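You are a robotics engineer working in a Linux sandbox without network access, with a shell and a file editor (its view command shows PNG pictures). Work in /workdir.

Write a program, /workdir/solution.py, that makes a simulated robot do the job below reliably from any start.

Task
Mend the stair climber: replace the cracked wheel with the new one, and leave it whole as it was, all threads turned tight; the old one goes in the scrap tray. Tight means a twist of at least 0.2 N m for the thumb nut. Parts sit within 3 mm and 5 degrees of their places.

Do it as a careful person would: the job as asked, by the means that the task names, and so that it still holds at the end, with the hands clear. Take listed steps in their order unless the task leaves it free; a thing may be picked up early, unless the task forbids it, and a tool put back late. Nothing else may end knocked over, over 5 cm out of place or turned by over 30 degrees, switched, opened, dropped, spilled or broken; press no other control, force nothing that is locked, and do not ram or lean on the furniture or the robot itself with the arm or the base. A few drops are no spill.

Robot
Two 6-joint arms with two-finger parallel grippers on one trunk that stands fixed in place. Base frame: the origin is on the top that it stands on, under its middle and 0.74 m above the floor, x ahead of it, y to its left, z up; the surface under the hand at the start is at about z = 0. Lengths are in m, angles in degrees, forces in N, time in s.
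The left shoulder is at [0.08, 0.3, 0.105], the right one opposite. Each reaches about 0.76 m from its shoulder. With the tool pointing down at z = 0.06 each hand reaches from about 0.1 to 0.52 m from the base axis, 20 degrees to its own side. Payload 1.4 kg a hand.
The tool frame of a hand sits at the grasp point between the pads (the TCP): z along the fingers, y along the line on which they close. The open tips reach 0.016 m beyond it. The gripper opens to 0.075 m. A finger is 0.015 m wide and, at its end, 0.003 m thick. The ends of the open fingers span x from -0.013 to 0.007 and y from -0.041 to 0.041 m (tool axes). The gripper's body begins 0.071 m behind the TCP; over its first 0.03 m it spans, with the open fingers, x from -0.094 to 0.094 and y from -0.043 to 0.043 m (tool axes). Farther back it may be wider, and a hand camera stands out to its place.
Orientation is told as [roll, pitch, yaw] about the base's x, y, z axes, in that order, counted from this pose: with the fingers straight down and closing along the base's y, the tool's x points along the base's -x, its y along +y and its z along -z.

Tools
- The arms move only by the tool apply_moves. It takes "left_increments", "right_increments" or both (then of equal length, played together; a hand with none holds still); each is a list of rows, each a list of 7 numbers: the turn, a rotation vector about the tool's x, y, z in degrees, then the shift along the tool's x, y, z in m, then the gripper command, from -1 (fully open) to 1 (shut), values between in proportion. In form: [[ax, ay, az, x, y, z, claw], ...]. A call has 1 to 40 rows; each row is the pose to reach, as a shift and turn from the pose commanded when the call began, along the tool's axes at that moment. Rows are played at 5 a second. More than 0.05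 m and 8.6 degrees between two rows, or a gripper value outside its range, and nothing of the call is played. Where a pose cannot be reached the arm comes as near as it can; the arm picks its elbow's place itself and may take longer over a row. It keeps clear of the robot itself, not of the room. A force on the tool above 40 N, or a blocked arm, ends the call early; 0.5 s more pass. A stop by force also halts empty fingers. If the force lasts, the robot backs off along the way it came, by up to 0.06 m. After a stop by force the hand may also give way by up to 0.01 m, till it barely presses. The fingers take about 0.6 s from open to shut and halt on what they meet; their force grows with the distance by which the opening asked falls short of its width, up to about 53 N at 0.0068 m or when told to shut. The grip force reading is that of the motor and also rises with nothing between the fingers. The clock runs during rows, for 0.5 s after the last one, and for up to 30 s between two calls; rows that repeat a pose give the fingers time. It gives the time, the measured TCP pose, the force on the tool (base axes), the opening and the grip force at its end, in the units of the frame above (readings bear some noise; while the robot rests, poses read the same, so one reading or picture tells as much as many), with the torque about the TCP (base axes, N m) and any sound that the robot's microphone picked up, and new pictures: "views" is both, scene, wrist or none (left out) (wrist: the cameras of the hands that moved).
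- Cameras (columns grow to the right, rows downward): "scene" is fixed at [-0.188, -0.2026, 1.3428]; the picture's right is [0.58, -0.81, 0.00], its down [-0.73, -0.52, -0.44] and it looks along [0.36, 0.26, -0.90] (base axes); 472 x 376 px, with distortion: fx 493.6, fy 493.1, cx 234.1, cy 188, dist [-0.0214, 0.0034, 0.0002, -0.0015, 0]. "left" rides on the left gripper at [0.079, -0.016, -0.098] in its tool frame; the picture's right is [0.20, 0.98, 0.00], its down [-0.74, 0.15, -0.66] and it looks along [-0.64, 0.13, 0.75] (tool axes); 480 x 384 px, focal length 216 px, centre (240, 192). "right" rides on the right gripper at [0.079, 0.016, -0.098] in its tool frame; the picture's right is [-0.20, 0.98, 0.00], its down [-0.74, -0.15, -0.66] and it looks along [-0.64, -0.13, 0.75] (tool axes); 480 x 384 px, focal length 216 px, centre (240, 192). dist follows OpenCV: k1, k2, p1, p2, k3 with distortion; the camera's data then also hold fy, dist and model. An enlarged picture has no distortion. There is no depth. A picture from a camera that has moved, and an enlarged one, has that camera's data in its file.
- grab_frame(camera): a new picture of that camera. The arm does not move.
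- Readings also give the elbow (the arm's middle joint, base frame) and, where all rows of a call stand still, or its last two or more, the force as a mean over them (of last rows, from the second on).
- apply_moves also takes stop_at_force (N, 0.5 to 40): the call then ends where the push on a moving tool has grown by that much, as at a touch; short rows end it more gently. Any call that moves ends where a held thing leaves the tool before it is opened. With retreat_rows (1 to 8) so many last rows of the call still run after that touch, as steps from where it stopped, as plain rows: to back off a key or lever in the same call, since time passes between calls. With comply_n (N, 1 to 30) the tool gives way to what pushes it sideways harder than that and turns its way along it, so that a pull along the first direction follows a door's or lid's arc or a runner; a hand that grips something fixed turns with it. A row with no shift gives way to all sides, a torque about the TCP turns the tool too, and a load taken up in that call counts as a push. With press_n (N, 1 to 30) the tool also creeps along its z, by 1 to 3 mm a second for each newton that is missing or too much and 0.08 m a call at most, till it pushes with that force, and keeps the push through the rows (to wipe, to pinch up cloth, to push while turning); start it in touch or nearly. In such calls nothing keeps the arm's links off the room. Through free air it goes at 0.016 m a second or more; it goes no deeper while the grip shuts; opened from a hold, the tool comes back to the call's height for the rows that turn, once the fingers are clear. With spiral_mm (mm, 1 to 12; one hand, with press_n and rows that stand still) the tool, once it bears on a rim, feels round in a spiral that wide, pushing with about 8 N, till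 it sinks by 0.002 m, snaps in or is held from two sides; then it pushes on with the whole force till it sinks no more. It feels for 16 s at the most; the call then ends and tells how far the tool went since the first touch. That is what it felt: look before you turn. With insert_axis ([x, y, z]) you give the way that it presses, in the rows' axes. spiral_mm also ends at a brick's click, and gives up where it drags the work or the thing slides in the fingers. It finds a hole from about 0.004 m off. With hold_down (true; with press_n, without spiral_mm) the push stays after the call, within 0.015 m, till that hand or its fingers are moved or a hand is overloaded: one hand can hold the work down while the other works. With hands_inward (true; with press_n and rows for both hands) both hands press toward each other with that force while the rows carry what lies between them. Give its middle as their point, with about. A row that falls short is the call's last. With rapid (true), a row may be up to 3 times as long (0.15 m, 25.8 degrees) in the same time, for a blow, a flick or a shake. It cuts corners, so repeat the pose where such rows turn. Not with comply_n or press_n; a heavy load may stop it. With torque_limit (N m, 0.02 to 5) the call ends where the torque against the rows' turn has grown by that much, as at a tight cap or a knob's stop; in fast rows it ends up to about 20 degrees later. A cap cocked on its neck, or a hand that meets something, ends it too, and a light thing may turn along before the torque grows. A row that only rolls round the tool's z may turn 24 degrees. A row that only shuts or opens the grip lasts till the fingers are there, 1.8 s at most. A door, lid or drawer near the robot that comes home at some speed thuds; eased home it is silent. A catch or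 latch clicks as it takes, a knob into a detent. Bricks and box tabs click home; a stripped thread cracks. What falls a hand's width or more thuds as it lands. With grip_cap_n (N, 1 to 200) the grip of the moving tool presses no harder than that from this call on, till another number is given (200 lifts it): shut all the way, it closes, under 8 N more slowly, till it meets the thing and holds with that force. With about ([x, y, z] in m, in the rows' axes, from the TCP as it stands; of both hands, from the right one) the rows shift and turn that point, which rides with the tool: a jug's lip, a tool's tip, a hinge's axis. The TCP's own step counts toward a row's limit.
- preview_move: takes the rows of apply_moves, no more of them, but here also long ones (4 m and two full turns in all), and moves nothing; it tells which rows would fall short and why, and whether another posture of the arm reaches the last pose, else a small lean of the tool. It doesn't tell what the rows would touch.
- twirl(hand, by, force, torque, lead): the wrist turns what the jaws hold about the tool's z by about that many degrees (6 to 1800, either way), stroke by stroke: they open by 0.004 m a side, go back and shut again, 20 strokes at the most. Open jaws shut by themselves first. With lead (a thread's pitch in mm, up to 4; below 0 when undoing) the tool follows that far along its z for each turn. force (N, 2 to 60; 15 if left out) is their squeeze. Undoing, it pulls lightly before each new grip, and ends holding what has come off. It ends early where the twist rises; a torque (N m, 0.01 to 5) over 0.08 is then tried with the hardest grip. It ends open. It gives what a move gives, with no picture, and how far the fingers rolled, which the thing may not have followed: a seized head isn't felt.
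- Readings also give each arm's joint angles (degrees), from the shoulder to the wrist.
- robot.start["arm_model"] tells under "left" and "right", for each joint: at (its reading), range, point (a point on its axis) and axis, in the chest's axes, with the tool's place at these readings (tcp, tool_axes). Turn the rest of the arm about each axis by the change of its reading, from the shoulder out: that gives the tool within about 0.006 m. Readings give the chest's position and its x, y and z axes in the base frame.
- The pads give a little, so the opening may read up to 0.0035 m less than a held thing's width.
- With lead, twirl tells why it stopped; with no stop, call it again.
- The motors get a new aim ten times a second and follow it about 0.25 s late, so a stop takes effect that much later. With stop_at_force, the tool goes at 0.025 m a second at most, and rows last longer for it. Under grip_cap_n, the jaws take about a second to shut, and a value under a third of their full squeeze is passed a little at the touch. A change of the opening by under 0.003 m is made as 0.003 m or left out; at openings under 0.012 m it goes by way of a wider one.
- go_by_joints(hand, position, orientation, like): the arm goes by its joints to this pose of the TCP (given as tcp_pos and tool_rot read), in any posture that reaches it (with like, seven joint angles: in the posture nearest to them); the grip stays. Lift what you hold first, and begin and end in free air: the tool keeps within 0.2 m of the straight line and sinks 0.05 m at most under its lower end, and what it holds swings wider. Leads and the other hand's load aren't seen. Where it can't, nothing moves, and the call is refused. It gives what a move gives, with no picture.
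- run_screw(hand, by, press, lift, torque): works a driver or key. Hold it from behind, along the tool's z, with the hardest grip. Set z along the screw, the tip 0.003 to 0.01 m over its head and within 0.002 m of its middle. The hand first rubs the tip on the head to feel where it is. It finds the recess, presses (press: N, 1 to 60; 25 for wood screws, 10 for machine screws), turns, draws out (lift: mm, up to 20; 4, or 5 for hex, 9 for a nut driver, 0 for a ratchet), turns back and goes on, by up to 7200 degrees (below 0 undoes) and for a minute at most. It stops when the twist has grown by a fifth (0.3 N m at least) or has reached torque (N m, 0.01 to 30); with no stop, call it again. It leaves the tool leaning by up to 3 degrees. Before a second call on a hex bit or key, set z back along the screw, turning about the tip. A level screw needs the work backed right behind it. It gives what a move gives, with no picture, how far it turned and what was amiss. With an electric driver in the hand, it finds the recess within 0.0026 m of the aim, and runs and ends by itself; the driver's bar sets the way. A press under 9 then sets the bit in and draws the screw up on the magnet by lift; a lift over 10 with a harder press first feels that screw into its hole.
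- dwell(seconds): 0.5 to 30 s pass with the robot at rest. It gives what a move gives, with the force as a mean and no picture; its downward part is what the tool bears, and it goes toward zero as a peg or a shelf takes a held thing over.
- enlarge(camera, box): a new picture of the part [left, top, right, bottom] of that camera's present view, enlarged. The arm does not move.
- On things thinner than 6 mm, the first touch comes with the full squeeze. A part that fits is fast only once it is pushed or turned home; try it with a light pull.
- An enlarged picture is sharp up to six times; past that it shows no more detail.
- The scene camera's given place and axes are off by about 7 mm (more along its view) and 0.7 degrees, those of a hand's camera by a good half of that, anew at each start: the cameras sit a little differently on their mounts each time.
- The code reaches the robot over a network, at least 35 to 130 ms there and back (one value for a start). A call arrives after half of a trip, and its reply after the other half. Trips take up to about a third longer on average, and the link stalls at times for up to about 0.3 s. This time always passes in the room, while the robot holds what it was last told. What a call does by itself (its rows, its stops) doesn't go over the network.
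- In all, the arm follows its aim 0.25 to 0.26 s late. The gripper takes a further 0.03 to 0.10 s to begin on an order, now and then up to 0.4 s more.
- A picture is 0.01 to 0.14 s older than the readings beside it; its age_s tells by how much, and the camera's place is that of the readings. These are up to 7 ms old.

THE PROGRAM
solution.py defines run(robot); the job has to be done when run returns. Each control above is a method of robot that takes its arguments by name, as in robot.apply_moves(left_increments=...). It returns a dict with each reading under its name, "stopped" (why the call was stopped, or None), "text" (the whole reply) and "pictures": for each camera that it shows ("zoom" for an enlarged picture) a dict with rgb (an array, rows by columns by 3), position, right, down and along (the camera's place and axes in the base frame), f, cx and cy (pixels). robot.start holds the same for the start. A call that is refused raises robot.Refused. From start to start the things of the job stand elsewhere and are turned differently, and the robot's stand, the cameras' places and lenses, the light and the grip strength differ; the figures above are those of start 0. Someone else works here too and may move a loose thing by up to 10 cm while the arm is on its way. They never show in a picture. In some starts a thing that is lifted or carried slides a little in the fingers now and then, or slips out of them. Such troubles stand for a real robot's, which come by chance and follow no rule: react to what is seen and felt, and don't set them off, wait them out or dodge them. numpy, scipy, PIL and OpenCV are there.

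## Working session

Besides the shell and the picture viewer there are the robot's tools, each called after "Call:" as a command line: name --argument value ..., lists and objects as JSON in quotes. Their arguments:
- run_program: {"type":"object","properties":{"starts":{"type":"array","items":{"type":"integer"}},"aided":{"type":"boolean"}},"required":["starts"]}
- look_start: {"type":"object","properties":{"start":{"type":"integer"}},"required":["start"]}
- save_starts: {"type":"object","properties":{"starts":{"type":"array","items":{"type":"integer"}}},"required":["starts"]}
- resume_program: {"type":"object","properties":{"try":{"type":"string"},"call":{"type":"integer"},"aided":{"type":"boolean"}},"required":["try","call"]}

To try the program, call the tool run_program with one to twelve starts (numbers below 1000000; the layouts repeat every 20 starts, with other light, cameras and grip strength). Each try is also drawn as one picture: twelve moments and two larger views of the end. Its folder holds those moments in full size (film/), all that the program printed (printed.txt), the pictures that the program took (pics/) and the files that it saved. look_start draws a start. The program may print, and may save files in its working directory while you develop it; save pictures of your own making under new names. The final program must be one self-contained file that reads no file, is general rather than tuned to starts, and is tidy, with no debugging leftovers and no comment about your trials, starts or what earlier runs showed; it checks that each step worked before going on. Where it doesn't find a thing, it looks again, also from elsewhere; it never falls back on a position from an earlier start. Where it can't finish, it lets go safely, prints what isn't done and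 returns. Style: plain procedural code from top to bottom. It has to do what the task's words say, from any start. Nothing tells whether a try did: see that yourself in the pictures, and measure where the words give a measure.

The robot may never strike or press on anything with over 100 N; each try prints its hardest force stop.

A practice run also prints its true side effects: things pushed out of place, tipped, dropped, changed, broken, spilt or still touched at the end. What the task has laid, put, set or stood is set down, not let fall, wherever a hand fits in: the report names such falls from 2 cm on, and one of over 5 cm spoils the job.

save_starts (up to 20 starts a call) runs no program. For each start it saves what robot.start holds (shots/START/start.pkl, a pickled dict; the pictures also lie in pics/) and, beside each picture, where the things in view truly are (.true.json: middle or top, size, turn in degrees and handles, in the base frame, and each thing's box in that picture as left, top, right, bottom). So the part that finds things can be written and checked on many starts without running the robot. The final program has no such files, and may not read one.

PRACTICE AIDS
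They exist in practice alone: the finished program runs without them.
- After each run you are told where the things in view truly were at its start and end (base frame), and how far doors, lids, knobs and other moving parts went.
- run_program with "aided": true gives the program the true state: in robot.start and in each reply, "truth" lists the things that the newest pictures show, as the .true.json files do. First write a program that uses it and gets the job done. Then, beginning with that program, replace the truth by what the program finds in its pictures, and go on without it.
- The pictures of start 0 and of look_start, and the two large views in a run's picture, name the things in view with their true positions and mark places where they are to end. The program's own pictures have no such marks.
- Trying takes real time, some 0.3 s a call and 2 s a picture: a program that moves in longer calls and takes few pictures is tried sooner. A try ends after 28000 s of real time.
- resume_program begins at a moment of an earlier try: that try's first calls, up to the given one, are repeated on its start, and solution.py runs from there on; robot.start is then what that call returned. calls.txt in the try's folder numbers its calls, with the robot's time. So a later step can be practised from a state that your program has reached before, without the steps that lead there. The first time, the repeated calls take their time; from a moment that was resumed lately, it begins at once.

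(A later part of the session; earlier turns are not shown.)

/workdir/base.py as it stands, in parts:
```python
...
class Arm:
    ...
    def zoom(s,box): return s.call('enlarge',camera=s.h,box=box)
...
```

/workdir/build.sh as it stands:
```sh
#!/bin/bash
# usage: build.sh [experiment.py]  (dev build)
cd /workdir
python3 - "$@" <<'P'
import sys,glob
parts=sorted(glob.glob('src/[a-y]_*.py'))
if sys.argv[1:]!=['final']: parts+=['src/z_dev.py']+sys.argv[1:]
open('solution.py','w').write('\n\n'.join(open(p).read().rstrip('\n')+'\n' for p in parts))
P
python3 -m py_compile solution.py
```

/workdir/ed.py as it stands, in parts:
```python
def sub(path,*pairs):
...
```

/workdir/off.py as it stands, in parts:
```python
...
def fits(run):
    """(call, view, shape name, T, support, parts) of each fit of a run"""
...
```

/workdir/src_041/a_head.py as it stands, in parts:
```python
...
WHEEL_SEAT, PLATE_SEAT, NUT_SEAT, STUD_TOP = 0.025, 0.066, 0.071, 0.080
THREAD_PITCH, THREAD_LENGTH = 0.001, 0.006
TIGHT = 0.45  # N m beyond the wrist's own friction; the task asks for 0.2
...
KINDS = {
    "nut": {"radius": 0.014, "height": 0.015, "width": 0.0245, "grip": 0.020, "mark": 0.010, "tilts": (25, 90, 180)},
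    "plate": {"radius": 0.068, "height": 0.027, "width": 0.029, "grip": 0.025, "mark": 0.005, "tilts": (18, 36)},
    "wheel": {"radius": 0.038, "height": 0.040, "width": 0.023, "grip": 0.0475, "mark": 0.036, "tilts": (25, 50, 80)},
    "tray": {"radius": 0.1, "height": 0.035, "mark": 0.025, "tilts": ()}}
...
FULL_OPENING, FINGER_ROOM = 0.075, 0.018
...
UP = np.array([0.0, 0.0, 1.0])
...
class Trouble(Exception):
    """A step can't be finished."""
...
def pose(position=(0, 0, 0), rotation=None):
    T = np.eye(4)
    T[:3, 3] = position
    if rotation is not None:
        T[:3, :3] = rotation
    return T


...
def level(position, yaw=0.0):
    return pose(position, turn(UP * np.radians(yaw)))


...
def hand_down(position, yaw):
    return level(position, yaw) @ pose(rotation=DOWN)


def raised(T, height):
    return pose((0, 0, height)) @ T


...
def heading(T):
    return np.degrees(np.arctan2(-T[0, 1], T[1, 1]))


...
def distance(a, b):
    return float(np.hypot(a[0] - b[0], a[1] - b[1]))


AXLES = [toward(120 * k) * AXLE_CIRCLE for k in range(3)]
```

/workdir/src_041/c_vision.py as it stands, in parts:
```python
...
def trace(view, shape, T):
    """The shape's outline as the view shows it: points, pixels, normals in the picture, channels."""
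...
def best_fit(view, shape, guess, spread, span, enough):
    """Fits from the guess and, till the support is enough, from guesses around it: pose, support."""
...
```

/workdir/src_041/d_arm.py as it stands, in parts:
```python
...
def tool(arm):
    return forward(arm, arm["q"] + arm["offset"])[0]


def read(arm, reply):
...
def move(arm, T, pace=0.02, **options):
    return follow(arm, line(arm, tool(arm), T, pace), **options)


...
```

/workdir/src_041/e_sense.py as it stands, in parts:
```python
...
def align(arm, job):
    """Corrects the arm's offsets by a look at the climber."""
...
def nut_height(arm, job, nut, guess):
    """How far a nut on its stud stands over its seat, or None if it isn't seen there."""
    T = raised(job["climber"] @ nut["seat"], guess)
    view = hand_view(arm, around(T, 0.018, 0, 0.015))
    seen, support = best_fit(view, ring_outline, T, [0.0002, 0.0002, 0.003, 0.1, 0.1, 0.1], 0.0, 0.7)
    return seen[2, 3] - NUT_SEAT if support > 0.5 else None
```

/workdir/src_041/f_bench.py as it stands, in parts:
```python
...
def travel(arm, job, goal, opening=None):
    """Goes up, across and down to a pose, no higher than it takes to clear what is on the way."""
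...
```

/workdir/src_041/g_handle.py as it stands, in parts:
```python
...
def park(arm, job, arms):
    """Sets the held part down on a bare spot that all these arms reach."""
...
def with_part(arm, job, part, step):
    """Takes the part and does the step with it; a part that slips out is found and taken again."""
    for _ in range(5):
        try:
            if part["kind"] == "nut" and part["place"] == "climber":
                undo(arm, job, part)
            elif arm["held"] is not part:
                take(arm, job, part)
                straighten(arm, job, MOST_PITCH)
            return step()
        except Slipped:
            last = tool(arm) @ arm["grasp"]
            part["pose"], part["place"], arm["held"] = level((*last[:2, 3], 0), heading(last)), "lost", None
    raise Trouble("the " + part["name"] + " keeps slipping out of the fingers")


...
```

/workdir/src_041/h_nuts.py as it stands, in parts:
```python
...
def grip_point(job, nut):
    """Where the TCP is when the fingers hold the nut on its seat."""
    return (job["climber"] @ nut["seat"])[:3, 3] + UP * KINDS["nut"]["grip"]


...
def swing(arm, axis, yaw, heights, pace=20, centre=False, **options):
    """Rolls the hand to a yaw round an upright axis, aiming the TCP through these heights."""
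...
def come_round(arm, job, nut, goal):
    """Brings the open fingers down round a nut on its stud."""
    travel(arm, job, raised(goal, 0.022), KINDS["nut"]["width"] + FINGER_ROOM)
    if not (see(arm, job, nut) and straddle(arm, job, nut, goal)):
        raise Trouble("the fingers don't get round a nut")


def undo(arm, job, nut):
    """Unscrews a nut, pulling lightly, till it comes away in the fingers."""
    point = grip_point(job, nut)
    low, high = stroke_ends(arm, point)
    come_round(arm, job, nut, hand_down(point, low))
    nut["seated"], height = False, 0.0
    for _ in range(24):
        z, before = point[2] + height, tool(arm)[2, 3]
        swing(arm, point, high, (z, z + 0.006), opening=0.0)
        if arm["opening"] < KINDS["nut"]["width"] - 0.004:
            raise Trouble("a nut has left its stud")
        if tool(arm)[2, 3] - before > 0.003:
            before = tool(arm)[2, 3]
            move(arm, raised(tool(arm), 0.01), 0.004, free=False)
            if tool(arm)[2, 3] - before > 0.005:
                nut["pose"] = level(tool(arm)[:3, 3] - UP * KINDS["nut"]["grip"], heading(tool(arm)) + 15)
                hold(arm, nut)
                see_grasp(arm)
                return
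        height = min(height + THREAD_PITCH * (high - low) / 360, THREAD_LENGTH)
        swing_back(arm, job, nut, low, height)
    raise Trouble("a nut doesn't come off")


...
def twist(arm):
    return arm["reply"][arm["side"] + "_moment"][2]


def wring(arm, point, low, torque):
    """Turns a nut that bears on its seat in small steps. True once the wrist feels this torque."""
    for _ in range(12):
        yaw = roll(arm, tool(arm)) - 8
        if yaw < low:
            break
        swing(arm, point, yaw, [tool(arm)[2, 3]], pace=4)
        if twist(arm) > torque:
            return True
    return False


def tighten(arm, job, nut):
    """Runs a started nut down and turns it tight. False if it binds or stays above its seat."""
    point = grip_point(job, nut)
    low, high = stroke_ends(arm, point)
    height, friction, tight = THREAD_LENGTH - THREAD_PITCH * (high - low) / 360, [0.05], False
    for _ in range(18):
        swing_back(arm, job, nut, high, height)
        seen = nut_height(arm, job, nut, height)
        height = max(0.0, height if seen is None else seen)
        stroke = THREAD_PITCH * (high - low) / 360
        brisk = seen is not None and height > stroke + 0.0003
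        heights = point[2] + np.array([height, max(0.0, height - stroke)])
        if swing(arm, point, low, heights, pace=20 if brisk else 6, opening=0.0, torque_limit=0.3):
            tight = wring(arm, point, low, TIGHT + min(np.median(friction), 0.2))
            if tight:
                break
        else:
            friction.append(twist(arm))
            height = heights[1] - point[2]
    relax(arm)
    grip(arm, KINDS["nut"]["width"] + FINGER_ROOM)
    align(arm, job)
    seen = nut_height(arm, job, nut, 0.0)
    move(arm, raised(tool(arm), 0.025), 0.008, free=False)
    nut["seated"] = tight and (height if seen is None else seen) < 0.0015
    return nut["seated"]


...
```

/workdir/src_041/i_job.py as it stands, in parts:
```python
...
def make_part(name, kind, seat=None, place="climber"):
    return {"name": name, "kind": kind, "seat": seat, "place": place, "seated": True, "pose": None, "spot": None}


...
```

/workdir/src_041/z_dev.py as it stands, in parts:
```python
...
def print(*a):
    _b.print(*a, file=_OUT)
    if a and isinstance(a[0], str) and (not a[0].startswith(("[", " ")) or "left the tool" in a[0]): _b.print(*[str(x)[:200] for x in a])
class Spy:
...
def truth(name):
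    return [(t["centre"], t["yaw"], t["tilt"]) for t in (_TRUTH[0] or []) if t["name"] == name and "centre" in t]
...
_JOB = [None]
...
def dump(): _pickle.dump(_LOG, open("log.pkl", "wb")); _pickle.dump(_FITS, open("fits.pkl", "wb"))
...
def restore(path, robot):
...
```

Call:
run_program --starts '[202,207]' --aided true

```text
start 202: the program ran to its end; ended at 962 s after 508 calls; force stops 0; side effects: none; picture: runs/042_start202/film.png
truly, at the start (base frame, m): wheel middle [0.256, -0.244, 0.02], turned -130.0 degrees; wheel middle [0.389, -0.09, 0.045], turned -90.0 degrees; wheel middle [0.308, -0.043, 0.045], turned -90.0 degrees; star plate middle [0.348, -0.09, 0.08], turned -90.0 degrees; thumb nut middle [0.389, -0.09, 0.078], turned -90.0 degrees; thumb nut middle [0.308, -0.043, 0.078], turned -90.0 degrees; thumb nut middle [0.308, -0.137, 0.078], turned -90.0 degrees; cracked wheel middle [0.308, -0.137, 0.045], turned -90.0 degrees; scrap tray top [0.33, -0.425, 0.004], turned -90.0 degrees; scrap tray middle [0.33, -0.425, 0.018], turned -90.0 degrees; stock carton middle [0.475, 0.475, 0.025], turned -91.0 degrees; stock carton middle [0.285, 0.475, 0.025], turned -89.0 degrees; leaflet middle [0.611, -0.163, 0.133], turned -94.0 degrees; stock carton middle [0.665, 0.475, 0.025], turned -89.0 degrees; stock carton middle [0.475, -0.655, 0.025], turned -89.0 degrees; stock carton middle [0.285, -0.655, 0.025], turned -91.0 degrees
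truly, at the end (base frame, m): wheel middle [0.308, -0.137, 0.045], turned -111.0 degrees; wheel middle [0.389, -0.09, 0.045], turned -90.0 degrees; wheel middle [0.308, -0.043, 0.045], turned -90.0 degrees; star plate middle [0.348, -0.09, 0.079], turned -90.0 degrees; thumb nut middle [0.389, -0.09, 0.078], turned -2.0 degrees; thumb nut middle [0.308, -0.043, 0.078], turned 15.0 degrees; thumb nut middle [0.308, -0.137, 0.078], turned -76.0 degrees; cracked wheel middle [0.329, -0.425, 0.024], turned -148.0 degrees; scrap tray top [0.33, -0.425, 0.004], turned -90.0 degrees; scrap tray middle [0.33, -0.425, 0.018], turned -90.0 degrees; stock carton middle [0.475, 0.475, 0.025], turned -91.0 degrees; stock carton middle [0.285, 0.475, 0.025], turned -89.0 degrees; leaflet middle [0.611, -0.163, 0.133], turned -94.0 degrees; stock carton middle [0.665, 0.475, 0.025], turned -89.0 degrees; stock carton middle [0.475, -0.655, 0.025], turned -89.0 degrees; stock carton middle [0.285, -0.655, 0.025], turned -91.0 degrees
The stair climber is mended.

start 207: the program ran to its end; ended at 992 s after 535 calls; force stops 0; side effects: none; picture: runs/042_start207/film.png
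truly, at the start (base frame, m): wheel middle [0.346, -0.249, 0.02], turned -6.0 degrees; wheel middle [0.339, -0.09, 0.045], turned -90.0 degrees; wheel middle [0.258, -0.043, 0.045], turned -90.0 degrees; star plate middle [0.298, -0.09, 0.08], turned -90.0 degrees; thumb nut middle [0.339, -0.09, 0.078], turned -90.0 degrees; thumb nut middle [0.258, -0.043, 0.078], turned -90.0 degrees; thumb nut middle [0.258, -0.137, 0.078], turned -90.0 degrees; cracked wheel middle [0.258, -0.137, 0.045], turned -90.0 degrees; scrap tray top [0.28, -0.425, 0.004], turned -90.0 degrees; stock carton middle [0.425, 0.475, 0.025], turned -91.0 degrees; scrap tray middle [0.28, -0.425, 0.018], turned -90.0 degrees; stock carton middle [0.235, 0.475, 0.025], turned -89.0 degrees; stock carton middle [0.615, 0.475, 0.025], turned -89.0 degrees; leaflet middle [0.581, 0.001, 0.133], turned -94.0 degrees; stock carton middle [0.425, -0.655, 0.025], turned -89.0 degrees; stock carton middle [0.235, -0.655, 0.025], turned -91.0 degrees
truly, at the end (base frame, m): wheel middle [0.258, -0.137, 0.045], turned 26.0 degrees; wheel middle [0.339, -0.09, 0.045], turned -90.0 degrees; wheel middle [0.258, -0.043, 0.045], turned -90.0 degrees; star plate middle [0.298, -0.09, 0.079], turned -90.0 degrees; thumb nut middle [0.339, -0.09, 0.078], turned 25.0 degrees; thumb nut middle [0.258, -0.043, 0.078], turned -110.0 degrees; thumb nut middle [0.258, -0.137, 0.078], turned 2.0 degrees; cracked wheel middle [0.278, -0.423, 0.024], turned -167.0 degrees; scrap tray top [0.28, -0.425, 0.004], turned -90.0 degrees; stock carton middle [0.425, 0.475, 0.025], turned -91.0 degrees; scrap tray middle [0.28, -0.425, 0.018], turned -90.0 degrees; stock carton middle [0.235, 0.475, 0.025], turned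 -89.0 degrees; stock carton middle [0.615, 0.475, 0.025], turned -89.0 degrees; leaflet middle [0.581, 0.001, 0.133], turned -94.0 degrees; stock carton middle [0.425, -0.655, 0.025], turned -89.0 degrees; stock carton middle [0.235, -0.655, 0.025], turned -91.0 degrees
The stair climber is mended.
```

```bash
cd /workdir && cat > solution.py <<'P'
def run(robot):
    print(robot.start["text"][:900])
    robot.grab_frame(camera="right")
    robot.enlarge(camera="right", box=[150,120,330,264])
P
python3 - <<'P'
import cv2,numpy as np,glob,os
ims=[]
for s in (202,207):
    fs=sorted(glob.glob('runs/041_start%d/pics/*zoom.png'%s),key=lambda f:int(os.path.basename(f).split('_')[0]))[-3:]
    ims.append(np.hstack([cv2.imread(f) for f in fs]))
cv2.imwrite('m.png',np.vstack(ims))
P
```

```text
(no output)
```

Call:
resume_program --try "041_start207" --call 96 --aided true

```text
start 207: the program ran to its end; ended at 210 s after 2 calls; force stops 0; side effects: sw nut is still touched; picture: runs/043_start207/film.png
truly, at the start (base frame, m): wheel middle [0.346, -0.249, 0.02], turned -6.0 degrees; wheel middle [0.339, -0.09, 0.045], turned -90.0 degrees; wheel middle [0.258, -0.043, 0.045], turned -90.0 degrees; star plate middle [0.298, -0.09, 0.08], turned -90.0 degrees; thumb nut middle [0.339, -0.09, 0.078], turned -90.0 degrees; thumb nut middle [0.258, -0.043, 0.078], turned -90.0 degrees; thumb nut middle [0.258, -0.137, 0.078], turned -90.0 degrees; cracked wheel middle [0.258, -0.137, 0.045], turned -90.0 degrees; scrap tray top [0.28, -0.425, 0.004], turned -90.0 degrees; stock carton middle [0.425, 0.475, 0.025], turned -91.0 degrees; scrap tray middle [0.28, -0.425, 0.018], turned -90.0 degrees; stock carton middle [0.235, 0.475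, 0.025], turned -89.0 degrees; stock carton middle [0.615, 0.475, 0.025], turned -89.0 degrees; leaflet middle [0.581, 0.001, 0.133], turned -94.0 degrees; stock carton middle [0.425, -0.655, 0.025], turned -89.0 degrees; stock carton middle [0.235, -0.655, 0.025], turned -91.0 degrees
truly, at the end (base frame, m): wheel middle [0.346, -0.249, 0.02], turned -6.0 degrees; wheel middle [0.339, -0.09, 0.045], turned -90.0 degrees; wheel middle [0.258, -0.043, 0.045], turned -90.0 degrees; star plate middle [0.298, -0.09, 0.08], turned -90.0 degrees; thumb nut middle [0.15, -0.088, 0.008], turned -36.0 degrees; thumb nut middle [0.258, -0.043, 0.084], turned -28.0 degrees; cracked wheel middle [0.258, -0.137, 0.045], turned -90.0 degrees; scrap tray top [0.28, -0.425, 0.004], turned -90.0 degrees; stock carton middle [0.425, 0.475, 0.025], turned -91.0 degrees; stock carton middle [0.235, 0.475, 0.025], turned -89.0 degrees; stock carton middle [0.615, 0.475, 0.025], turned -89.0 degrees; leaflet middle [0.581, 0.001, 0.133], turned -94.0 degrees; scrap tray middle [0.28, -0.425, 0.018], turned -90.0 degrees
time_s: 209.8
left_tcp_pos: [0.3977, 0.2939, 0.1163]
left_tool_rot: [-0.7, 0.2, 0.3]
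left_force: [0.2, -0.3, -0.1]
left_moment: [0.01, -0.01, -0.02]
left_width: 0.075
left_grasp_force: 0.0
left_joint angles: [0.6, 24.8, 0.0, 76.4, 79.1, 89.3, 0.9]
left_elbow: [0.1908, 0.299, 0.3449]
right_tcp_pos: [0.2617, -0.0193, 0.0989]
right_tool_rot: [-2.1, -6.0, 80.8]
right_force: [0.4, 0.4, -0.5]
right_moment: [-0.02, 0.03, 0.06]
right_width: 0.0
right_grasp_force: 41.0
right_joint angles: [57.1, 19.2, 0.0, 87.3, 67.1, 89.5, -23.6]
right_elbow: [0.118, -0.21, 0.3541]
right joints allow a turn about the tool's z of: [150.0, -100.0]
chest position: [-0.0, 0.0, 0.105]
chest axes: [[1.0, 0.0, 0.0], [0.0, 1.0, 0.0], [0.0, 0.0, 1.0]]
stopped in row 9 (right hand): the held thing left the tool; the commanded pose is now the measured one
```

Call:
resume_program --try "041_start202" --call 145 --aided true

```text
start 202: the program ran to its end; ended at 326 s after 2 calls; force stops 0; side effects: sw nut is still touched; picture: runs/044_start202/film.png
truly, at the start (base frame, m): wheel middle [0.256, -0.244, 0.02], turned -130.0 degrees; wheel middle [0.389, -0.09, 0.045], turned -90.0 degrees; wheel middle [0.308, -0.043, 0.045], turned -90.0 degrees; star plate middle [0.348, -0.09, 0.08], turned -90.0 degrees; thumb nut middle [0.389, -0.09, 0.078], turned -90.0 degrees; thumb nut middle [0.308, -0.043, 0.078], turned -90.0 degrees; thumb nut middle [0.308, -0.137, 0.078], turned -90.0 degrees; cracked wheel middle [0.308, -0.137, 0.045], turned -90.0 degrees; scrap tray top [0.33, -0.425, 0.004], turned -90.0 degrees; scrap tray middle [0.33, -0.425, 0.018], turned -90.0 degrees; stock carton middle [0.475, 0.475, 0.025], turned -91.0 degrees; stock carton middle [0.285, 0.475, 0.025], turned -89.0 degrees; leaflet middle [0.611, -0.163, 0.133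], turned -94.0 degrees; stock carton middle [0.665, 0.475, 0.025], turned -89.0 degrees; stock carton middle [0.475, -0.655, 0.025], turned -89.0 degrees; stock carton middle [0.285, -0.655, 0.025], turned -91.0 degrees
truly, at the end (base frame, m): wheel middle [0.256, -0.244, 0.02], turned -130.0 degrees; wheel middle [0.389, -0.09, 0.045], turned -90.0 degrees; wheel middle [0.308, -0.043, 0.045], turned -90.0 degrees; star plate middle [0.348, -0.09, 0.08], turned -90.0 degrees; thumb nut middle [0.212, 0.023, 0.008], turned -70.0 degrees; thumb nut middle [0.376, -0.266, 0.008], turned -113.0 degrees; thumb nut middle [0.308, -0.137, 0.084], turned 44.0 degrees; cracked wheel middle [0.308, -0.137, 0.045], turned -90.0 degrees; scrap tray top [0.33, -0.425, 0.004], turned -90.0 degrees; stock carton middle [0.475, 0.475, 0.025], turned -91.0 degrees; stock carton middle [0.285, 0.475, 0.025], turned -89.0 degrees; leaflet middle [0.611, -0.163, 0.133], turned -94.0 degrees; scrap tray middle [0.33, -0.425, 0.018], turned -90.0 degrees; stock carton middle [0.665, 0.475, 0.025], turned -89.0 degrees
time_s: 325.4
left_tcp_pos: [0.397, 0.2937, 0.1172]
left_tool_rot: [-0.7, 0.3, 0.1]
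left_force: [-0.9, -0.1, 0.6]
left_moment: [0.03, 0.02, 0.01]
left_width: 0.075
left_grasp_force: 0.1
left_joint angles: [0.6, 24.7, 0.0, 76.2, 79.4, 89.3, 0.7]
left_elbow: [0.1901, 0.299, 0.345]
right_tcp_pos: [0.3256, -0.1267, 0.0978]
right_tool_rot: [-2.5, -4.0, 53.2]
right_force: [0.4, -0.5, -0.5]
right_moment: [0.0, 0.02, 0.03]
right_width: 0.0
right_grasp_force: 38.4
right_joint angles: [36.1, 15.0, 0.0, 93.3, 67.2, 91.3, -17.0]
right_elbow: [0.1309, -0.2479, 0.3601]
right joints allow a turn about the tool's z of: [140.0, -100.0]
chest position: [0.0001, 0.0002, 0.105]
chest axes: [[1.0, 0.0, 0.0], [0.0, 1.0, 0.0], [0.0, 0.0, 1.0]]
stopped in row 9 (right hand): the held thing left the tool; the commanded pose is now the measured one
```

View /workdir/m.png

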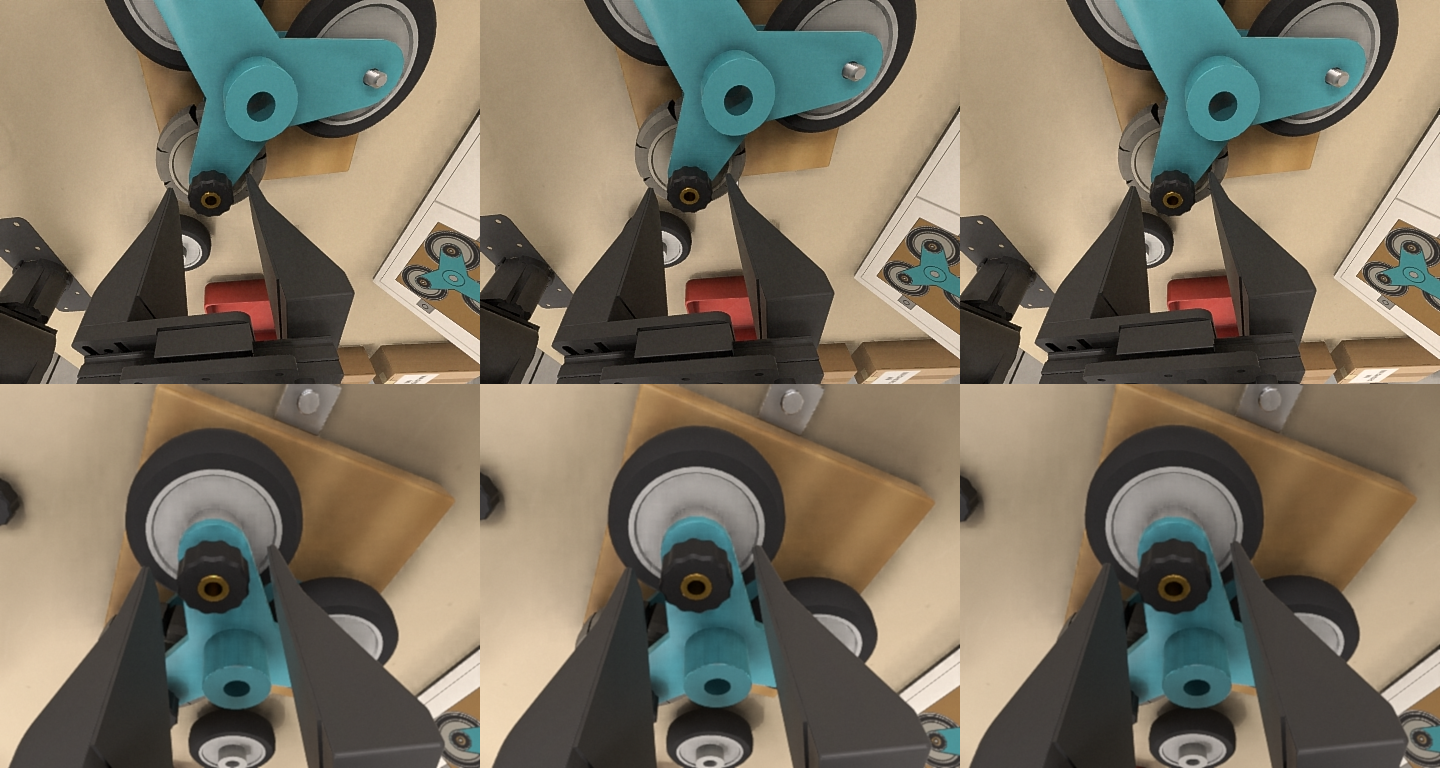

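```bash
cd /workdir && ls runs/043_start207/pics | tail -6; python3 - <<'P'
import cv2,numpy as np,glob,os
ims=[]
for r in ('043_start207','044_start202'):
    fs=sorted(glob.glob('runs/%s/pics/*.png'%r),key=lambda f:int(os.path.basename(f).split('_')[0]))[-2:]
    ims.append(np.hstack([cv2.resize(cv2.imread(f),(640,512)) for f in fs]))
cv2.imwrite('m.png',np.vstack(ims))
P
grep -n "swing\|undo\|align" runs/042_start207/log.txt | sed -n 36,80p | cut -c1-230
```

```text
123_right.json
123_right.png
124_zoom.json
124_zoom.png
98:[65 t214]   align  True off [ 0.32  0.57 -0.34  2.48  0.22  0.32] | tcp [250.37 -39.91  91.55] yaw -62.3 lean 0.2 w 42.1 F [0.2, 0.5, 2.8] Mz -0.02 
101:[66 t226]   swing   | tcp [248.02 -44.84  94.04] yaw 168.1 lean 0.8 w 24.8 F [-0.4, -0.1, -0.8] Mz -0.11 TRUE [('thumb nut', (0.258, -0.043, 0.079), 141.0, 0)]
102:[67 t230]   swing   | tcp [247.8  -39.93  93.22] yaw -61.6 lean 0.5 w 42.8 F [3.4, 1.4, 1.2] Mz 0.02 
104:[68 t231]   align  True off [ 0.21  0.81 -0.4   2.48  0.38  0.24] | tcp [248.75 -40.52  92.09] yaw -61.7 lean 0.5 w 42.8 F [3.4, 1.4, 1.2] Mz 0.02 
105:[69 t244]   swing   | tcp [248.89 -44.61  93.71] yaw 167.5 lean 0.9 w 24.4 F [-0.8, -0.6, -1.1] Mz -0.02 TRUE [('thumb nut', (0.258, -0.043, 0.08), 10.0, 0)]
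106:[70 t250]   swing   | tcp [247.48 -40.32  92.72] yaw -61.9 lean 0.5 w 42.3 F [2.0, 1.8, 0.8] Mz 0.01 
108:[71 t251]   align  True off [ 0.2   0.77 -0.3   2.39  0.36  0.16] | tcp [247.35 -40.39  92.56] yaw -61.8 lean 0.6 w 42.3 F [2.0, 1.8, 0.8] Mz 0.01 
109:[72 t263]   swing   | tcp [250.21 -45.    94.4 ] yaw 167.5 lean 1.5 w 24.5 F [-0.5, -0.9, -0.3] Mz -0.03 TRUE [('thumb nut', (0.258, -0.043, 0.08), -118.0, 0)]
110:[73 t268]   swing   | tcp [250.64 -38.69  93.56] yaw -61.8 lean 0.1 w 42.6 F [3.3, 1.3, 1.5] Mz 0.05 
112:[74 t269]   align  True off [ 0.21  0.77 -0.34  2.45  0.39  0.15] | tcp [250.59 -38.74  93.69] yaw -61.8 lean 0.1 w 42.6 F [3.3, 1.3, 1.5] Mz 0.05 
113:[75 t278]   swing   | tcp [250.19 -45.31  95.45] yaw 167.3 lean 0.7 w 24.8 F [-2.1, -0.7, -2.0] Mz -0.06 TRUE [('thumb nut', (0.258, -0.043, 0.081), 111.0, 0)]
114:[76 t282]   swing   | tcp [248.01 -40.03  94.3 ] yaw -62.3 lean 0.5 w 42.8 F [2.2, 1.8, 0.7] Mz 0.03 TRUE [('thumb nut', (0.258, -0.043, 0.081), 112.0, 0)]
116:[77 t283]   align  True off [ 0.18  0.76 -0.36  2.48  0.38  0.22] | tcp [248.13 -40.1   94.46] yaw -62.4 lean 0.5 w 42.8 F [2.2, 1.8, 0.7] Mz 0.03 
117:[78 t291]   swing   | tcp [250.05 -45.27  96.44] yaw 167.3 lean 1.1 w 24.5 F [-1.3, -0.6, -1.6] Mz -0.04 TRUE [('thumb nut', (0.258, -0.043, 0.082), -19.0, 0)]
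118:[79 t296]   swing   | tcp [248.83 -39.39  95.58] yaw -62.0 lean 0.5 w 42.6 F [2.1, 3.2, 1.4] Mz 0.02 TRUE [('thumb nut', (0.258, -0.043, 0.082), -18.0, 0)]
120:[80 t296]   align  True off [ 0.2   0.75 -0.28  2.38  0.41  0.25] | tcp [248.87 -39.37  95.29] yaw -62.0 lean 0.4 w 42.6 F [2.1, 3.2, 1.4] Mz 0.02 
121:[81 t306]   swing   | tcp [250.17 -45.15  96.43] yaw 167.3 lean 1.3 w 24.4 F [0.6, -0.9, -1.1] Mz -0.06 TRUE [('thumb nut', (0.258, -0.043, 0.082), -146.0, 0)]
122:[82 t311]   swing   | tcp [249.58 -39.87  96.15] yaw -62.3 lean 0.1 w 42.4 F [2.3, 1.4, 1.8] Mz 0.0 
124:[83 t312]   align  True off [ 0.22  0.8  -0.36  2.47  0.4   0.25] | tcp [249.5  -39.78  96.23] yaw -62.3 lean 0.1 w 42.4 F [2.3, 1.4, 1.8] Mz 0.0 
125:[84 t319]   swing   | tcp [249.83 -45.35  97.92] yaw 168.0 lean 0.7 w 24.6 F [-1.2, 0.8, -0.3] Mz -0.05 TRUE [('thumb nut', (0.258, -0.043, 0.083), 85.0, 0)]
126:[85 t323]   swing   | tcp [249.49 -40.57  95.96] yaw -62.2 lean 0.2 w 42.7 F [2.4, 2.5, 0.5] Mz 0.02 
128:[86 t324]   align  True off [ 0.19  0.65 -0.18  2.32  0.32  0.2 ] | tcp [249.27 -40.69  95.99] yaw -62.2 lean 0.2 w 42.7 F [2.4, 2.5, 0.5] Mz 0.02 
129:[87 t331]   swing   | tcp [248.87 -45.01  97.79] yaw 167.4 lean 1.0 w 24.6 F [-1.7, 0.0, -1.0] Mz -0.08 TRUE [('thumb nut', (0.258, -0.043, 0.084), -46.0, 0)]
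130:[88 t334]   swing   | tcp [249.41 -38.6   98.95] yaw -62.3 lean 0.2 w 42.6 F [2.9, 2.7, 1.7] Mz 0.03 TRUE [('thumb nut', (0.258, -0.043, 0.084), -47.0, 0)]
132:[89 t335]   align  True off [ 0.19  0.72 -0.21  2.32  0.39  0.24] | tcp [249.7  -38.63  98.65] yaw -62.3 lean 0.1 w 42.6 F [2.9, 2.7, 1.7] Mz 0.03 
133:[90 t342]   swing   | tcp [250.81 -45.48 100.16] yaw 167.6 lean 0.8 w 24.4 F [-0.6, 0.9, -0.1] Mz -0.03 TRUE [('thumb nut', (0.258, -0.043, 0.084), -175.0, 0)]
134:[91 t346]   swing   | tcp [249.49 -40.12  98.07] yaw -62.0 lean 0.1 w 42.3 F [3.1, 1.8, 1.6] Mz 0.05 
136:[92 t347]   align  True off [ 0.23  0.76 -0.34  2.45  0.32  0.26] | tcp [249.15 -39.8   98.45] yaw -62.0 lean 0.1 w 42.3 F [3.1, 1.8, 1.6] Mz 0.05 
137:[93 t353]   swing   | tcp [250.02 -44.63 100.75] yaw 168.6 lean 1.1 w 24.6 F [0.2, 1.8, 0.4] Mz -0.03 TRUE [('thumb nut', (0.258, -0.043, 0.085), 56.0, 2)]
138:[94 t357]   swing   | tcp [249.53 -39.69  96.57] yaw -61.9 lean 0.2 w 42.7 F [3.1, 2.3, 2.3] Mz 0.07 TRUE [('thumb nut', (0.258, -0.043, 0.084), 44.0, 0)]
140:[95 t358]   align  True off [ 0.21  0.7  -0.27  2.39  0.38  0.24] | tcp [249.67 -39.94  96.55] yaw -61.9 lean 0.2 w 42.7 F [3.1, 2.3, 2.3] Mz 0.07 
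141:[96 t365]   swing   | tcp [250.67 -40.62 102.25] yaw 168.6 lean 0.3 w 24.4 F [1.1, 3.3, 0.7] Mz -0.03 TRUE [('thumb nut', (0.26, -0.039, 0.089), -85.0, 1)]
158:[108 t389] >> undo nut
161:[111 t402]   align  True off [ 1.98 -0.52  0.79  2.23  0.29  1.67] | tcp [ 235.02 -129.92  112.14] yaw -73.4 lean 0.1 w 42.3 F [0.5, 0.9, 1.8] Mz 0.01 
165:[114 t409]   align  True off [ 1.5  -0.71  0.9   2.35  0.09  1.5 ] | tcp [ 245.85 -136.18  108.99] yaw -74.3 lean 0.4 w 42.3 F [0.5, -0.9, 1.3] Mz 0.03 
168:[116 t412]   align  True off [ 1.44 -0.68  0.85  2.38  0.07  1.52] | tcp [ 245.06 -134.87   90.92] yaw -74.1 lean 0.3 w 42.3 F [0.3, -0.6, 2.2] Mz 0.03 
171:[117 t421]   swing   | tcp [ 239.09 -138.97   93.07] yaw 156.0 lean 1.5 w 24.4 F [0.3, -0.2, -2.6] Mz -0.08 TRUE [('thumb nut', (0.258, -0.137, 0.079), 142.0, 0)]
172:[118 t426]   swing   | tcp [ 243.48 -133.38   94.39] yaw -73.9 lean 0.1 w 42.3 F [2.4, 1.1, 1.6] Mz 0.0 
174:[119 t426]   align  True off [ 1.39 -0.55  0.9   2.17  0.2   1.5 ] | tcp [ 244.37 -133.5    93.65] yaw -73.9 lean 0.3 w 42.3 F [2.4, 1.1, 1.6] Mz 0.0 
175:[120 t437]   swing   | tcp [ 241.44 -138.86   94.81] yaw 156.0 lean 0.9 w 24.6 F [-0.4, -0.7, 0.4] Mz -0.07 TRUE [('thumb nut', (0.258, -0.137, 0.08), 14.0, 0)]
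176:[121 t441]   swing   | tcp [ 243.17 -133.91   94.04] yaw -73.4 lean 0.4 w 42.7 F [2.1, 0.7, 1.0] Mz 0.04 
178:[122 t442]   align  True off [ 1.55 -0.57  0.9   2.18  0.16  1.63] | tcp [ 242.7  -133.31   94.14] yaw -73.4 lean 0.3 w 42.7 F [2.1, 0.7, 1.0] Mz 0.04 
179:[123 t454]   swing   | tcp [ 241.62 -139.76   94.93] yaw 155.8 lean 0.9 w 24.6 F [-1.5, -0.8, -0.8] Mz -0.07 TRUE [('thumb nut', (0.258, -0.137, 0.08), -117.0, 0)]
180:[124 t459]   swing   | tcp [ 240.72 -134.25   93.33] yaw -73.5 lean 0.4 w 42.6 F [1.8, 0.2, 0.6] Mz 0.03 TRUE [('thumb nut', (0.258, -0.137, 0.08), -119.0, 0)]
182:[125 t460]   align  True off [ 1.6  -0.61  0.86  2.23  0.15  1.53] | tcp [ 240.51 -134.11   93.67] yaw -73.4 lean 0.4 w 42.6 F [1.8, 0.2, 0.6] Mz 0.03 
```

View /workdir/m.png

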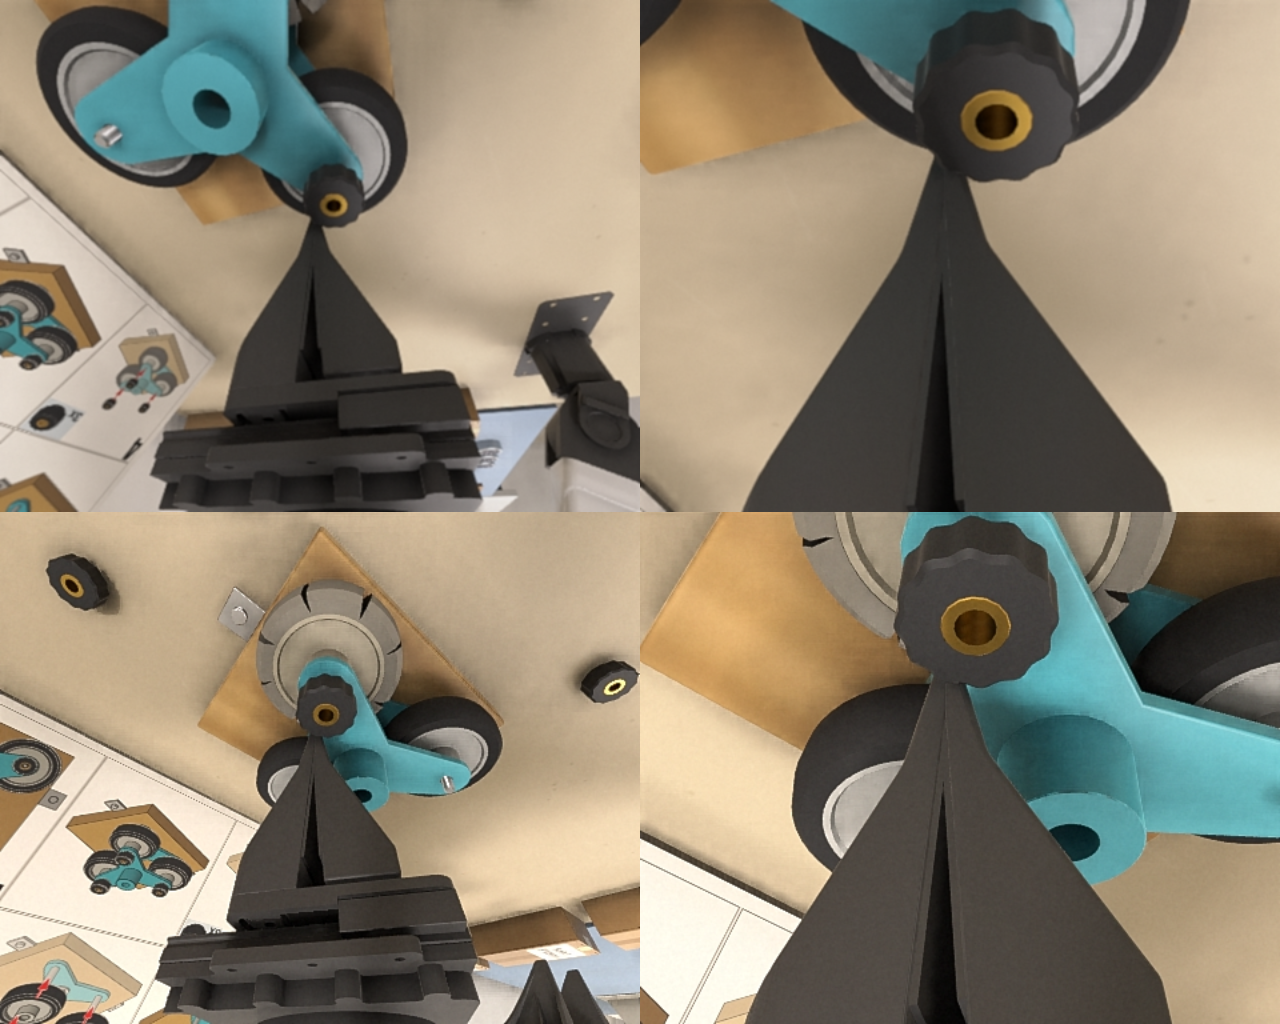

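```bash
cd /workdir && python3 - <<'P'
from ed import sub
sub('src/g_handle.py',
('''            elif arm["held"] is not part:
                take''','''            elif arm["held"] is not part:
                take'''),
('''            last = tool(arm) @ arm["grasp"]
            part["pose"], part["place"], arm["held"] = level((*last[:2, 3], 0), heading(last)), "lost", None
''','''            last = tool(arm) @ arm["grasp"] if arm["held"] else tool(arm)
            part["pose"], part["place"], arm["held"] = level((*last[:2, 3], 0), heading(last)), "lost", None
            if part["kind"] == "nut" and stayed_on_stud(arm, job, part):
                part["place"] = "climber"
'''))
sub('src/h_nuts.py',
('''def undo(arm, job, nut):''','''def grips_nut(arm):
    return arm["opening"] > KINDS["nut"]["width"] - 0.004


def stayed_on_stud(arm, job, nut):
    """Looks whether a nut that has left the fingers close to its stud sits on it, and how high."""
    point = grip_point(job, nut)
    if distance(tool(arm)[:3, 3], point) > 0.04:
        return False
    move(arm, raised(tool(arm), 0.025), 0.006, free=False, opening=KINDS["nut"]["width"] + FINGER_ROOM)
    travel(arm, job, hand_down(point + UP * 0.025, heading(tool(arm))))
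    seen = nut_height(arm, job, nut, 0.004) if align(arm, job) else None
    nut["rise"] = np.clip(seen or 0.0, 0.0, THREAD_LENGTH)
    return seen is not None


def undo(arm, job, nut):'''),
('''    come_round(arm, job, nut, hand_down(point, low))
    nut["seated"], height = False, 0.0
''','''    height = nut["rise"]
    come_round(arm, job, nut, hand_down(point + UP * height, low))
    nut["seated"] = False
'''),
('''        if arm["opening"] < KINDS["nut"]["width"] - 0.004:
            raise Trouble("a nut has left its stud")
''','''        if not grips_nut(arm):
            raise Slipped
'''),
('''        if swing(arm, point, low, heights, pace=20 if brisk else 6, opening=0.0, torque_limit=0.3):
            tight = wring(arm, point, low, TIGHT + min(np.median(friction), 0.2))
            if tight:
                break
        else:
            friction.append(twist(arm))
            height = heights[1] - point[2]
''','''        if swing(arm, point, low, heights, pace=20 if brisk else 6, opening=0.0, torque_limit=0.3):
            tight = wring(arm, point, low, TIGHT + min(np.median(friction), 0.2))
        else:
            friction.append(twist(arm))
            height = heights[1] - point[2]
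        if tight or not grips_nut(arm):
            break
'''),
('''        if yaw < low:
            break
        swing(arm, point, yaw, [tool(arm)[2, 3]], pace=4)
        if twist(arm) > torque:
''','''        if yaw < low or not grips_nut(arm):
            break
        swing(arm, point, yaw, [tool(arm)[2, 3]], pace=4)
        if twist(arm) > torque and grips_nut(arm):
'''),
('''    nut["seated"] = tight and (height if seen is None else seen) < 0.0015
''','''    nut["rise"] = np.clip(height if seen is None else seen, 0.0, THREAD_LENGTH)
    nut["seated"] = tight and nut["rise"] < 0.0015
'''))
sub('src/i_job.py',
('''"place": place, "seated": True, "pose": None, "spot": None}''','''"place": place, "pose": None, "spot": None,
            "seated": True, "rise": 0.0}'''))
P
ls runs/042_start207/ck_* runs/042_start202/ck_*; grep -n "undo" runs/042_start20[27]/log.txt
cat > t.py <<'P'
from off import *
# would a bare stud pass for a nut?
out=[];pos=[]
for run in ('042_start202','042_start207','034_start160','034_start173'):
    k=0
    for n,get,name,T,s,parts in fits(run):
        if name!='<lambda>' or not parts or s<0.6: continue
        k+=1
        if k%6: continue
        nuts=[p for p in parts if p[0]=='nut']; v=None
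        for axle,p in zip(AXLES,nuts):
            G=T@pose(axle+UP*(NUT_SEAT+0.004)); cam=get.__defaults__[1]['camera']
            if np.linalg.norm(cam[:3,3]-G[:3,3])>0.19: continue
            v=v or get()
            if len(trace(v,ring_outline,G)[0])<20: continue
            S,sup=best_fit(v,ring_outline,G,[0.0002,0.0002,0.003,0.1,0.1,0.1],0.0,0.7)
            (pos if p[1]=='climber' else out if p[1]=='bench' else []).append(round(sup,2))
print('bare',len(out),sorted(out)[-12:]); print('nut',len(pos),sorted(pos)[:12])
P
python3 t.py
```

```text
runs/042_start202/ck_107.pkl
runs/042_start202/ck_157.pkl
runs/042_start202/ck_176.pkl
runs/042_start202/ck_197.pkl
runs/042_start202/ck_242.pkl
runs/042_start202/ck_287.pkl
runs/042_start202/ck_361.pkl
runs/042_start202/ck_437.pkl
runs/042_start202/ck_60.pkl
runs/042_start207/ck_108.pkl
runs/042_start207/ck_156.pkl
runs/042_start207/ck_176.pkl
runs/042_start207/ck_197.pkl
runs/042_start207/ck_227.pkl
runs/042_start207/ck_260.pkl
runs/042_start207/ck_342.pkl
runs/042_start207/ck_422.pkl
runs/042_start207/ck_58.pkl
runs/042_start202/log.txt:24:[13 t31] >> undo nut
runs/042_start202/log.txt:89:[60 t199] >> undo nut
runs/042_start202/log.txt:154:[107 t395] >> undo nut
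runs/042_start207/log.txt:23:[12 t25] >> undo nut
runs/042_start207/log.txt:88:[58 t196] >> undo nut
runs/042_start207/log.txt:158:[108 t389] >> undo nut
bare 43 [0.21, 0.21, 0.21, 0.25, 0.25, 0.25, 0.33, 0.33, 0.33, 0.38, 0.38, 0.38]
nut 68 [0.67, 0.71, 0.71, 0.75, 0.79, 0.79, 0.79, 0.79, 0.79, 0.83, 0.83, 0.83]
```

```bash
cd /workdir && cat > exp/x.py <<'P'
def run(robot):
    global undo
    robot = Spy(robot)
    is207 = robot.start["right_tcp_pos"][0] < 0.29
    st = restore("/workdir/runs/042_start207/ck_58.pkl" if is207 else "/workdir/runs/042_start202/ck_107.pkl", robot)
    job, arm = st["job"], st["arm"]; _JOB[0] = job
    for p in job["parts"]: p["rise"] = 0.0
    nut = job["nuts"][1 if is207 else 2]; nut["seated"] = False
    read(arm, robot.start); arm["aim"] = arm["q"]; arm["claw"] = 1.0
    real = undo
    def first(*a):
        global undo
        undo = real
        raise Slipped
    undo = first
    try:
        with_part(arm, job, nut, lambda: park(arm, job, [arm]))
        print("done", nut["place"], nut["rise"], truth("thumb nut"))
    except Trouble as t: print("Stopped:", t)
    finally: dump()
P
./build.sh exp/x.py
```

```text
(no output)
```

Call:
resume_program --try "041_start207" --call 96 --aided true

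```text
start 207: the program ran to its end; ended at 245 s after 24 calls; force stops 0; side effects: none; picture: runs/045_start207/film.png
truly, at the start (base frame, m): wheel middle [0.346, -0.249, 0.02], turned -6.0 degrees; wheel middle [0.339, -0.09, 0.045], turned -90.0 degrees; wheel middle [0.258, -0.043, 0.045], turned -90.0 degrees; star plate middle [0.298, -0.09, 0.08], turned -90.0 degrees; thumb nut middle [0.339, -0.09, 0.078], turned -90.0 degrees; thumb nut middle [0.258, -0.043, 0.078], turned -90.0 degrees; thumb nut middle [0.258, -0.137, 0.078], turned -90.0 degrees; cracked wheel middle [0.258, -0.137, 0.045], turned -90.0 degrees; scrap tray top [0.28, -0.425, 0.004], turned -90.0 degrees; stock carton middle [0.425, 0.475, 0.025], turned -91.0 degrees; scrap tray middle [0.28, -0.425, 0.018], turned -90.0 degrees; stock carton middle [0.235, 0.475, 0.025], turned -89.0 degrees; stock carton middle [0.615, 0.475, 0.025], turned -89.0 degrees; leaflet middle [0.581, 0.001, 0.133], turned -94.0 degrees; stock carton middle [0.425, -0.655, 0.025], turned -89.0 degrees; stock carton middle [0.235, -0.655, 0.025], turned -91.0 degrees
truly, at the end (base frame, m): wheel middle [0.346, -0.249, 0.02], turned -6.0 degrees; wheel middle [0.339, -0.09, 0.045], turned -90.0 degrees; wheel middle [0.258, -0.043, 0.045], turned -90.0 degrees; star plate middle [0.298, -0.09, 0.08], turned -90.0 degrees; thumb nut middle [0.15, -0.088, 0.008], turned -36.0 degrees; thumb nut middle [0.178, -0.04, 0.008], turned -142.0 degrees; thumb nut middle [0.258, -0.137, 0.078], turned -90.0 degrees; cracked wheel middle [0.258, -0.137, 0.045], turned -90.0 degrees; scrap tray top [0.28, -0.425, 0.004], turned -90.0 degrees; stock carton middle [0.425, 0.475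, 0.025], turned -91.0 degrees; stock carton middle [0.235, 0.475, 0.025], turned -89.0 degrees; stock carton middle [0.615, 0.475, 0.025], turned -89.0 degrees; leaflet middle [0.581, 0.001, 0.133], turned -94.0 degrees; scrap tray middle [0.28, -0.425, 0.018], turned -90.0 degrees
done bench 0.005691879086292734 [([0.15, -0.088, 0.008], -36.0, 0), ([0.178, -0.04, 0.008], -142.0, 0), ([0.258, -0.137, 0.078], -90.0, 0)]
```

Call:
resume_program --try "041_start202" --call 145 --aided true

```text
start 202: the program ran to its end; ended at 362 s after 24 calls; force stops 0; side effects: none; picture: runs/046_start202/film.png
truly, at the start (base frame, m): wheel middle [0.256, -0.244, 0.02], turned -130.0 degrees; wheel middle [0.389, -0.09, 0.045], turned -90.0 degrees; wheel middle [0.308, -0.043, 0.045], turned -90.0 degrees; star plate middle [0.348, -0.09, 0.08], turned -90.0 degrees; thumb nut middle [0.389, -0.09, 0.078], turned -90.0 degrees; thumb nut middle [0.308, -0.043, 0.078], turned -90.0 degrees; thumb nut middle [0.308, -0.137, 0.078], turned -90.0 degrees; cracked wheel middle [0.308, -0.137, 0.045], turned -90.0 degrees; scrap tray top [0.33, -0.425, 0.004], turned -90.0 degrees; scrap tray middle [0.33, -0.425, 0.018], turned -90.0 degrees; stock carton middle [0.475, 0.475, 0.025], turned -91.0 degrees; stock carton middle [0.285, 0.475, 0.025], turned -89.0 degrees; leaflet middle [0.611, -0.163, 0.133], turned -94.0 degrees; stock carton middle [0.665, 0.475, 0.025], turned -89.0 degrees; stock carton middle [0.475, -0.655, 0.025], turned -89.0 degrees; stock carton middle [0.285, -0.655, 0.025], turned -91.0 degrees
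truly, at the end (base frame, m): wheel middle [0.256, -0.244, 0.02], turned -130.0 degrees; wheel middle [0.389, -0.09, 0.045], turned -90.0 degrees; wheel middle [0.308, -0.043, 0.045], turned -90.0 degrees; star plate middle [0.348, -0.09, 0.08], turned -90.0 degrees; thumb nut middle [0.212, 0.023, 0.008], turned -70.0 degrees; thumb nut middle [0.376, -0.266, 0.008], turned -113.0 degrees; thumb nut middle [0.216, -0.152, 0.008], turned 22.0 degrees; cracked wheel middle [0.308, -0.137, 0.045], turned -90.0 degrees; scrap tray top [0.33, -0.425, 0.004], turned -90.0 degrees; stock carton middle [0.475, 0.475, 0.025], turned -91.0 degrees; stock carton middle [0.285, 0.475, 0.025], turned -89.0 degrees; scrap tray middle [0.33, -0.425, 0.018], turned -90.0 degrees; stock carton middle [0.665, 0.475, 0.025], turned -89.0 degrees; leaflet middle [0.611, -0.163, 0.133], turned -94.0 degrees
done bench 0.005740790839713933 [([0.212, 0.023, 0.008], -70.0, 0), ([0.216, -0.152, 0.008], 22.0, 0)]
```

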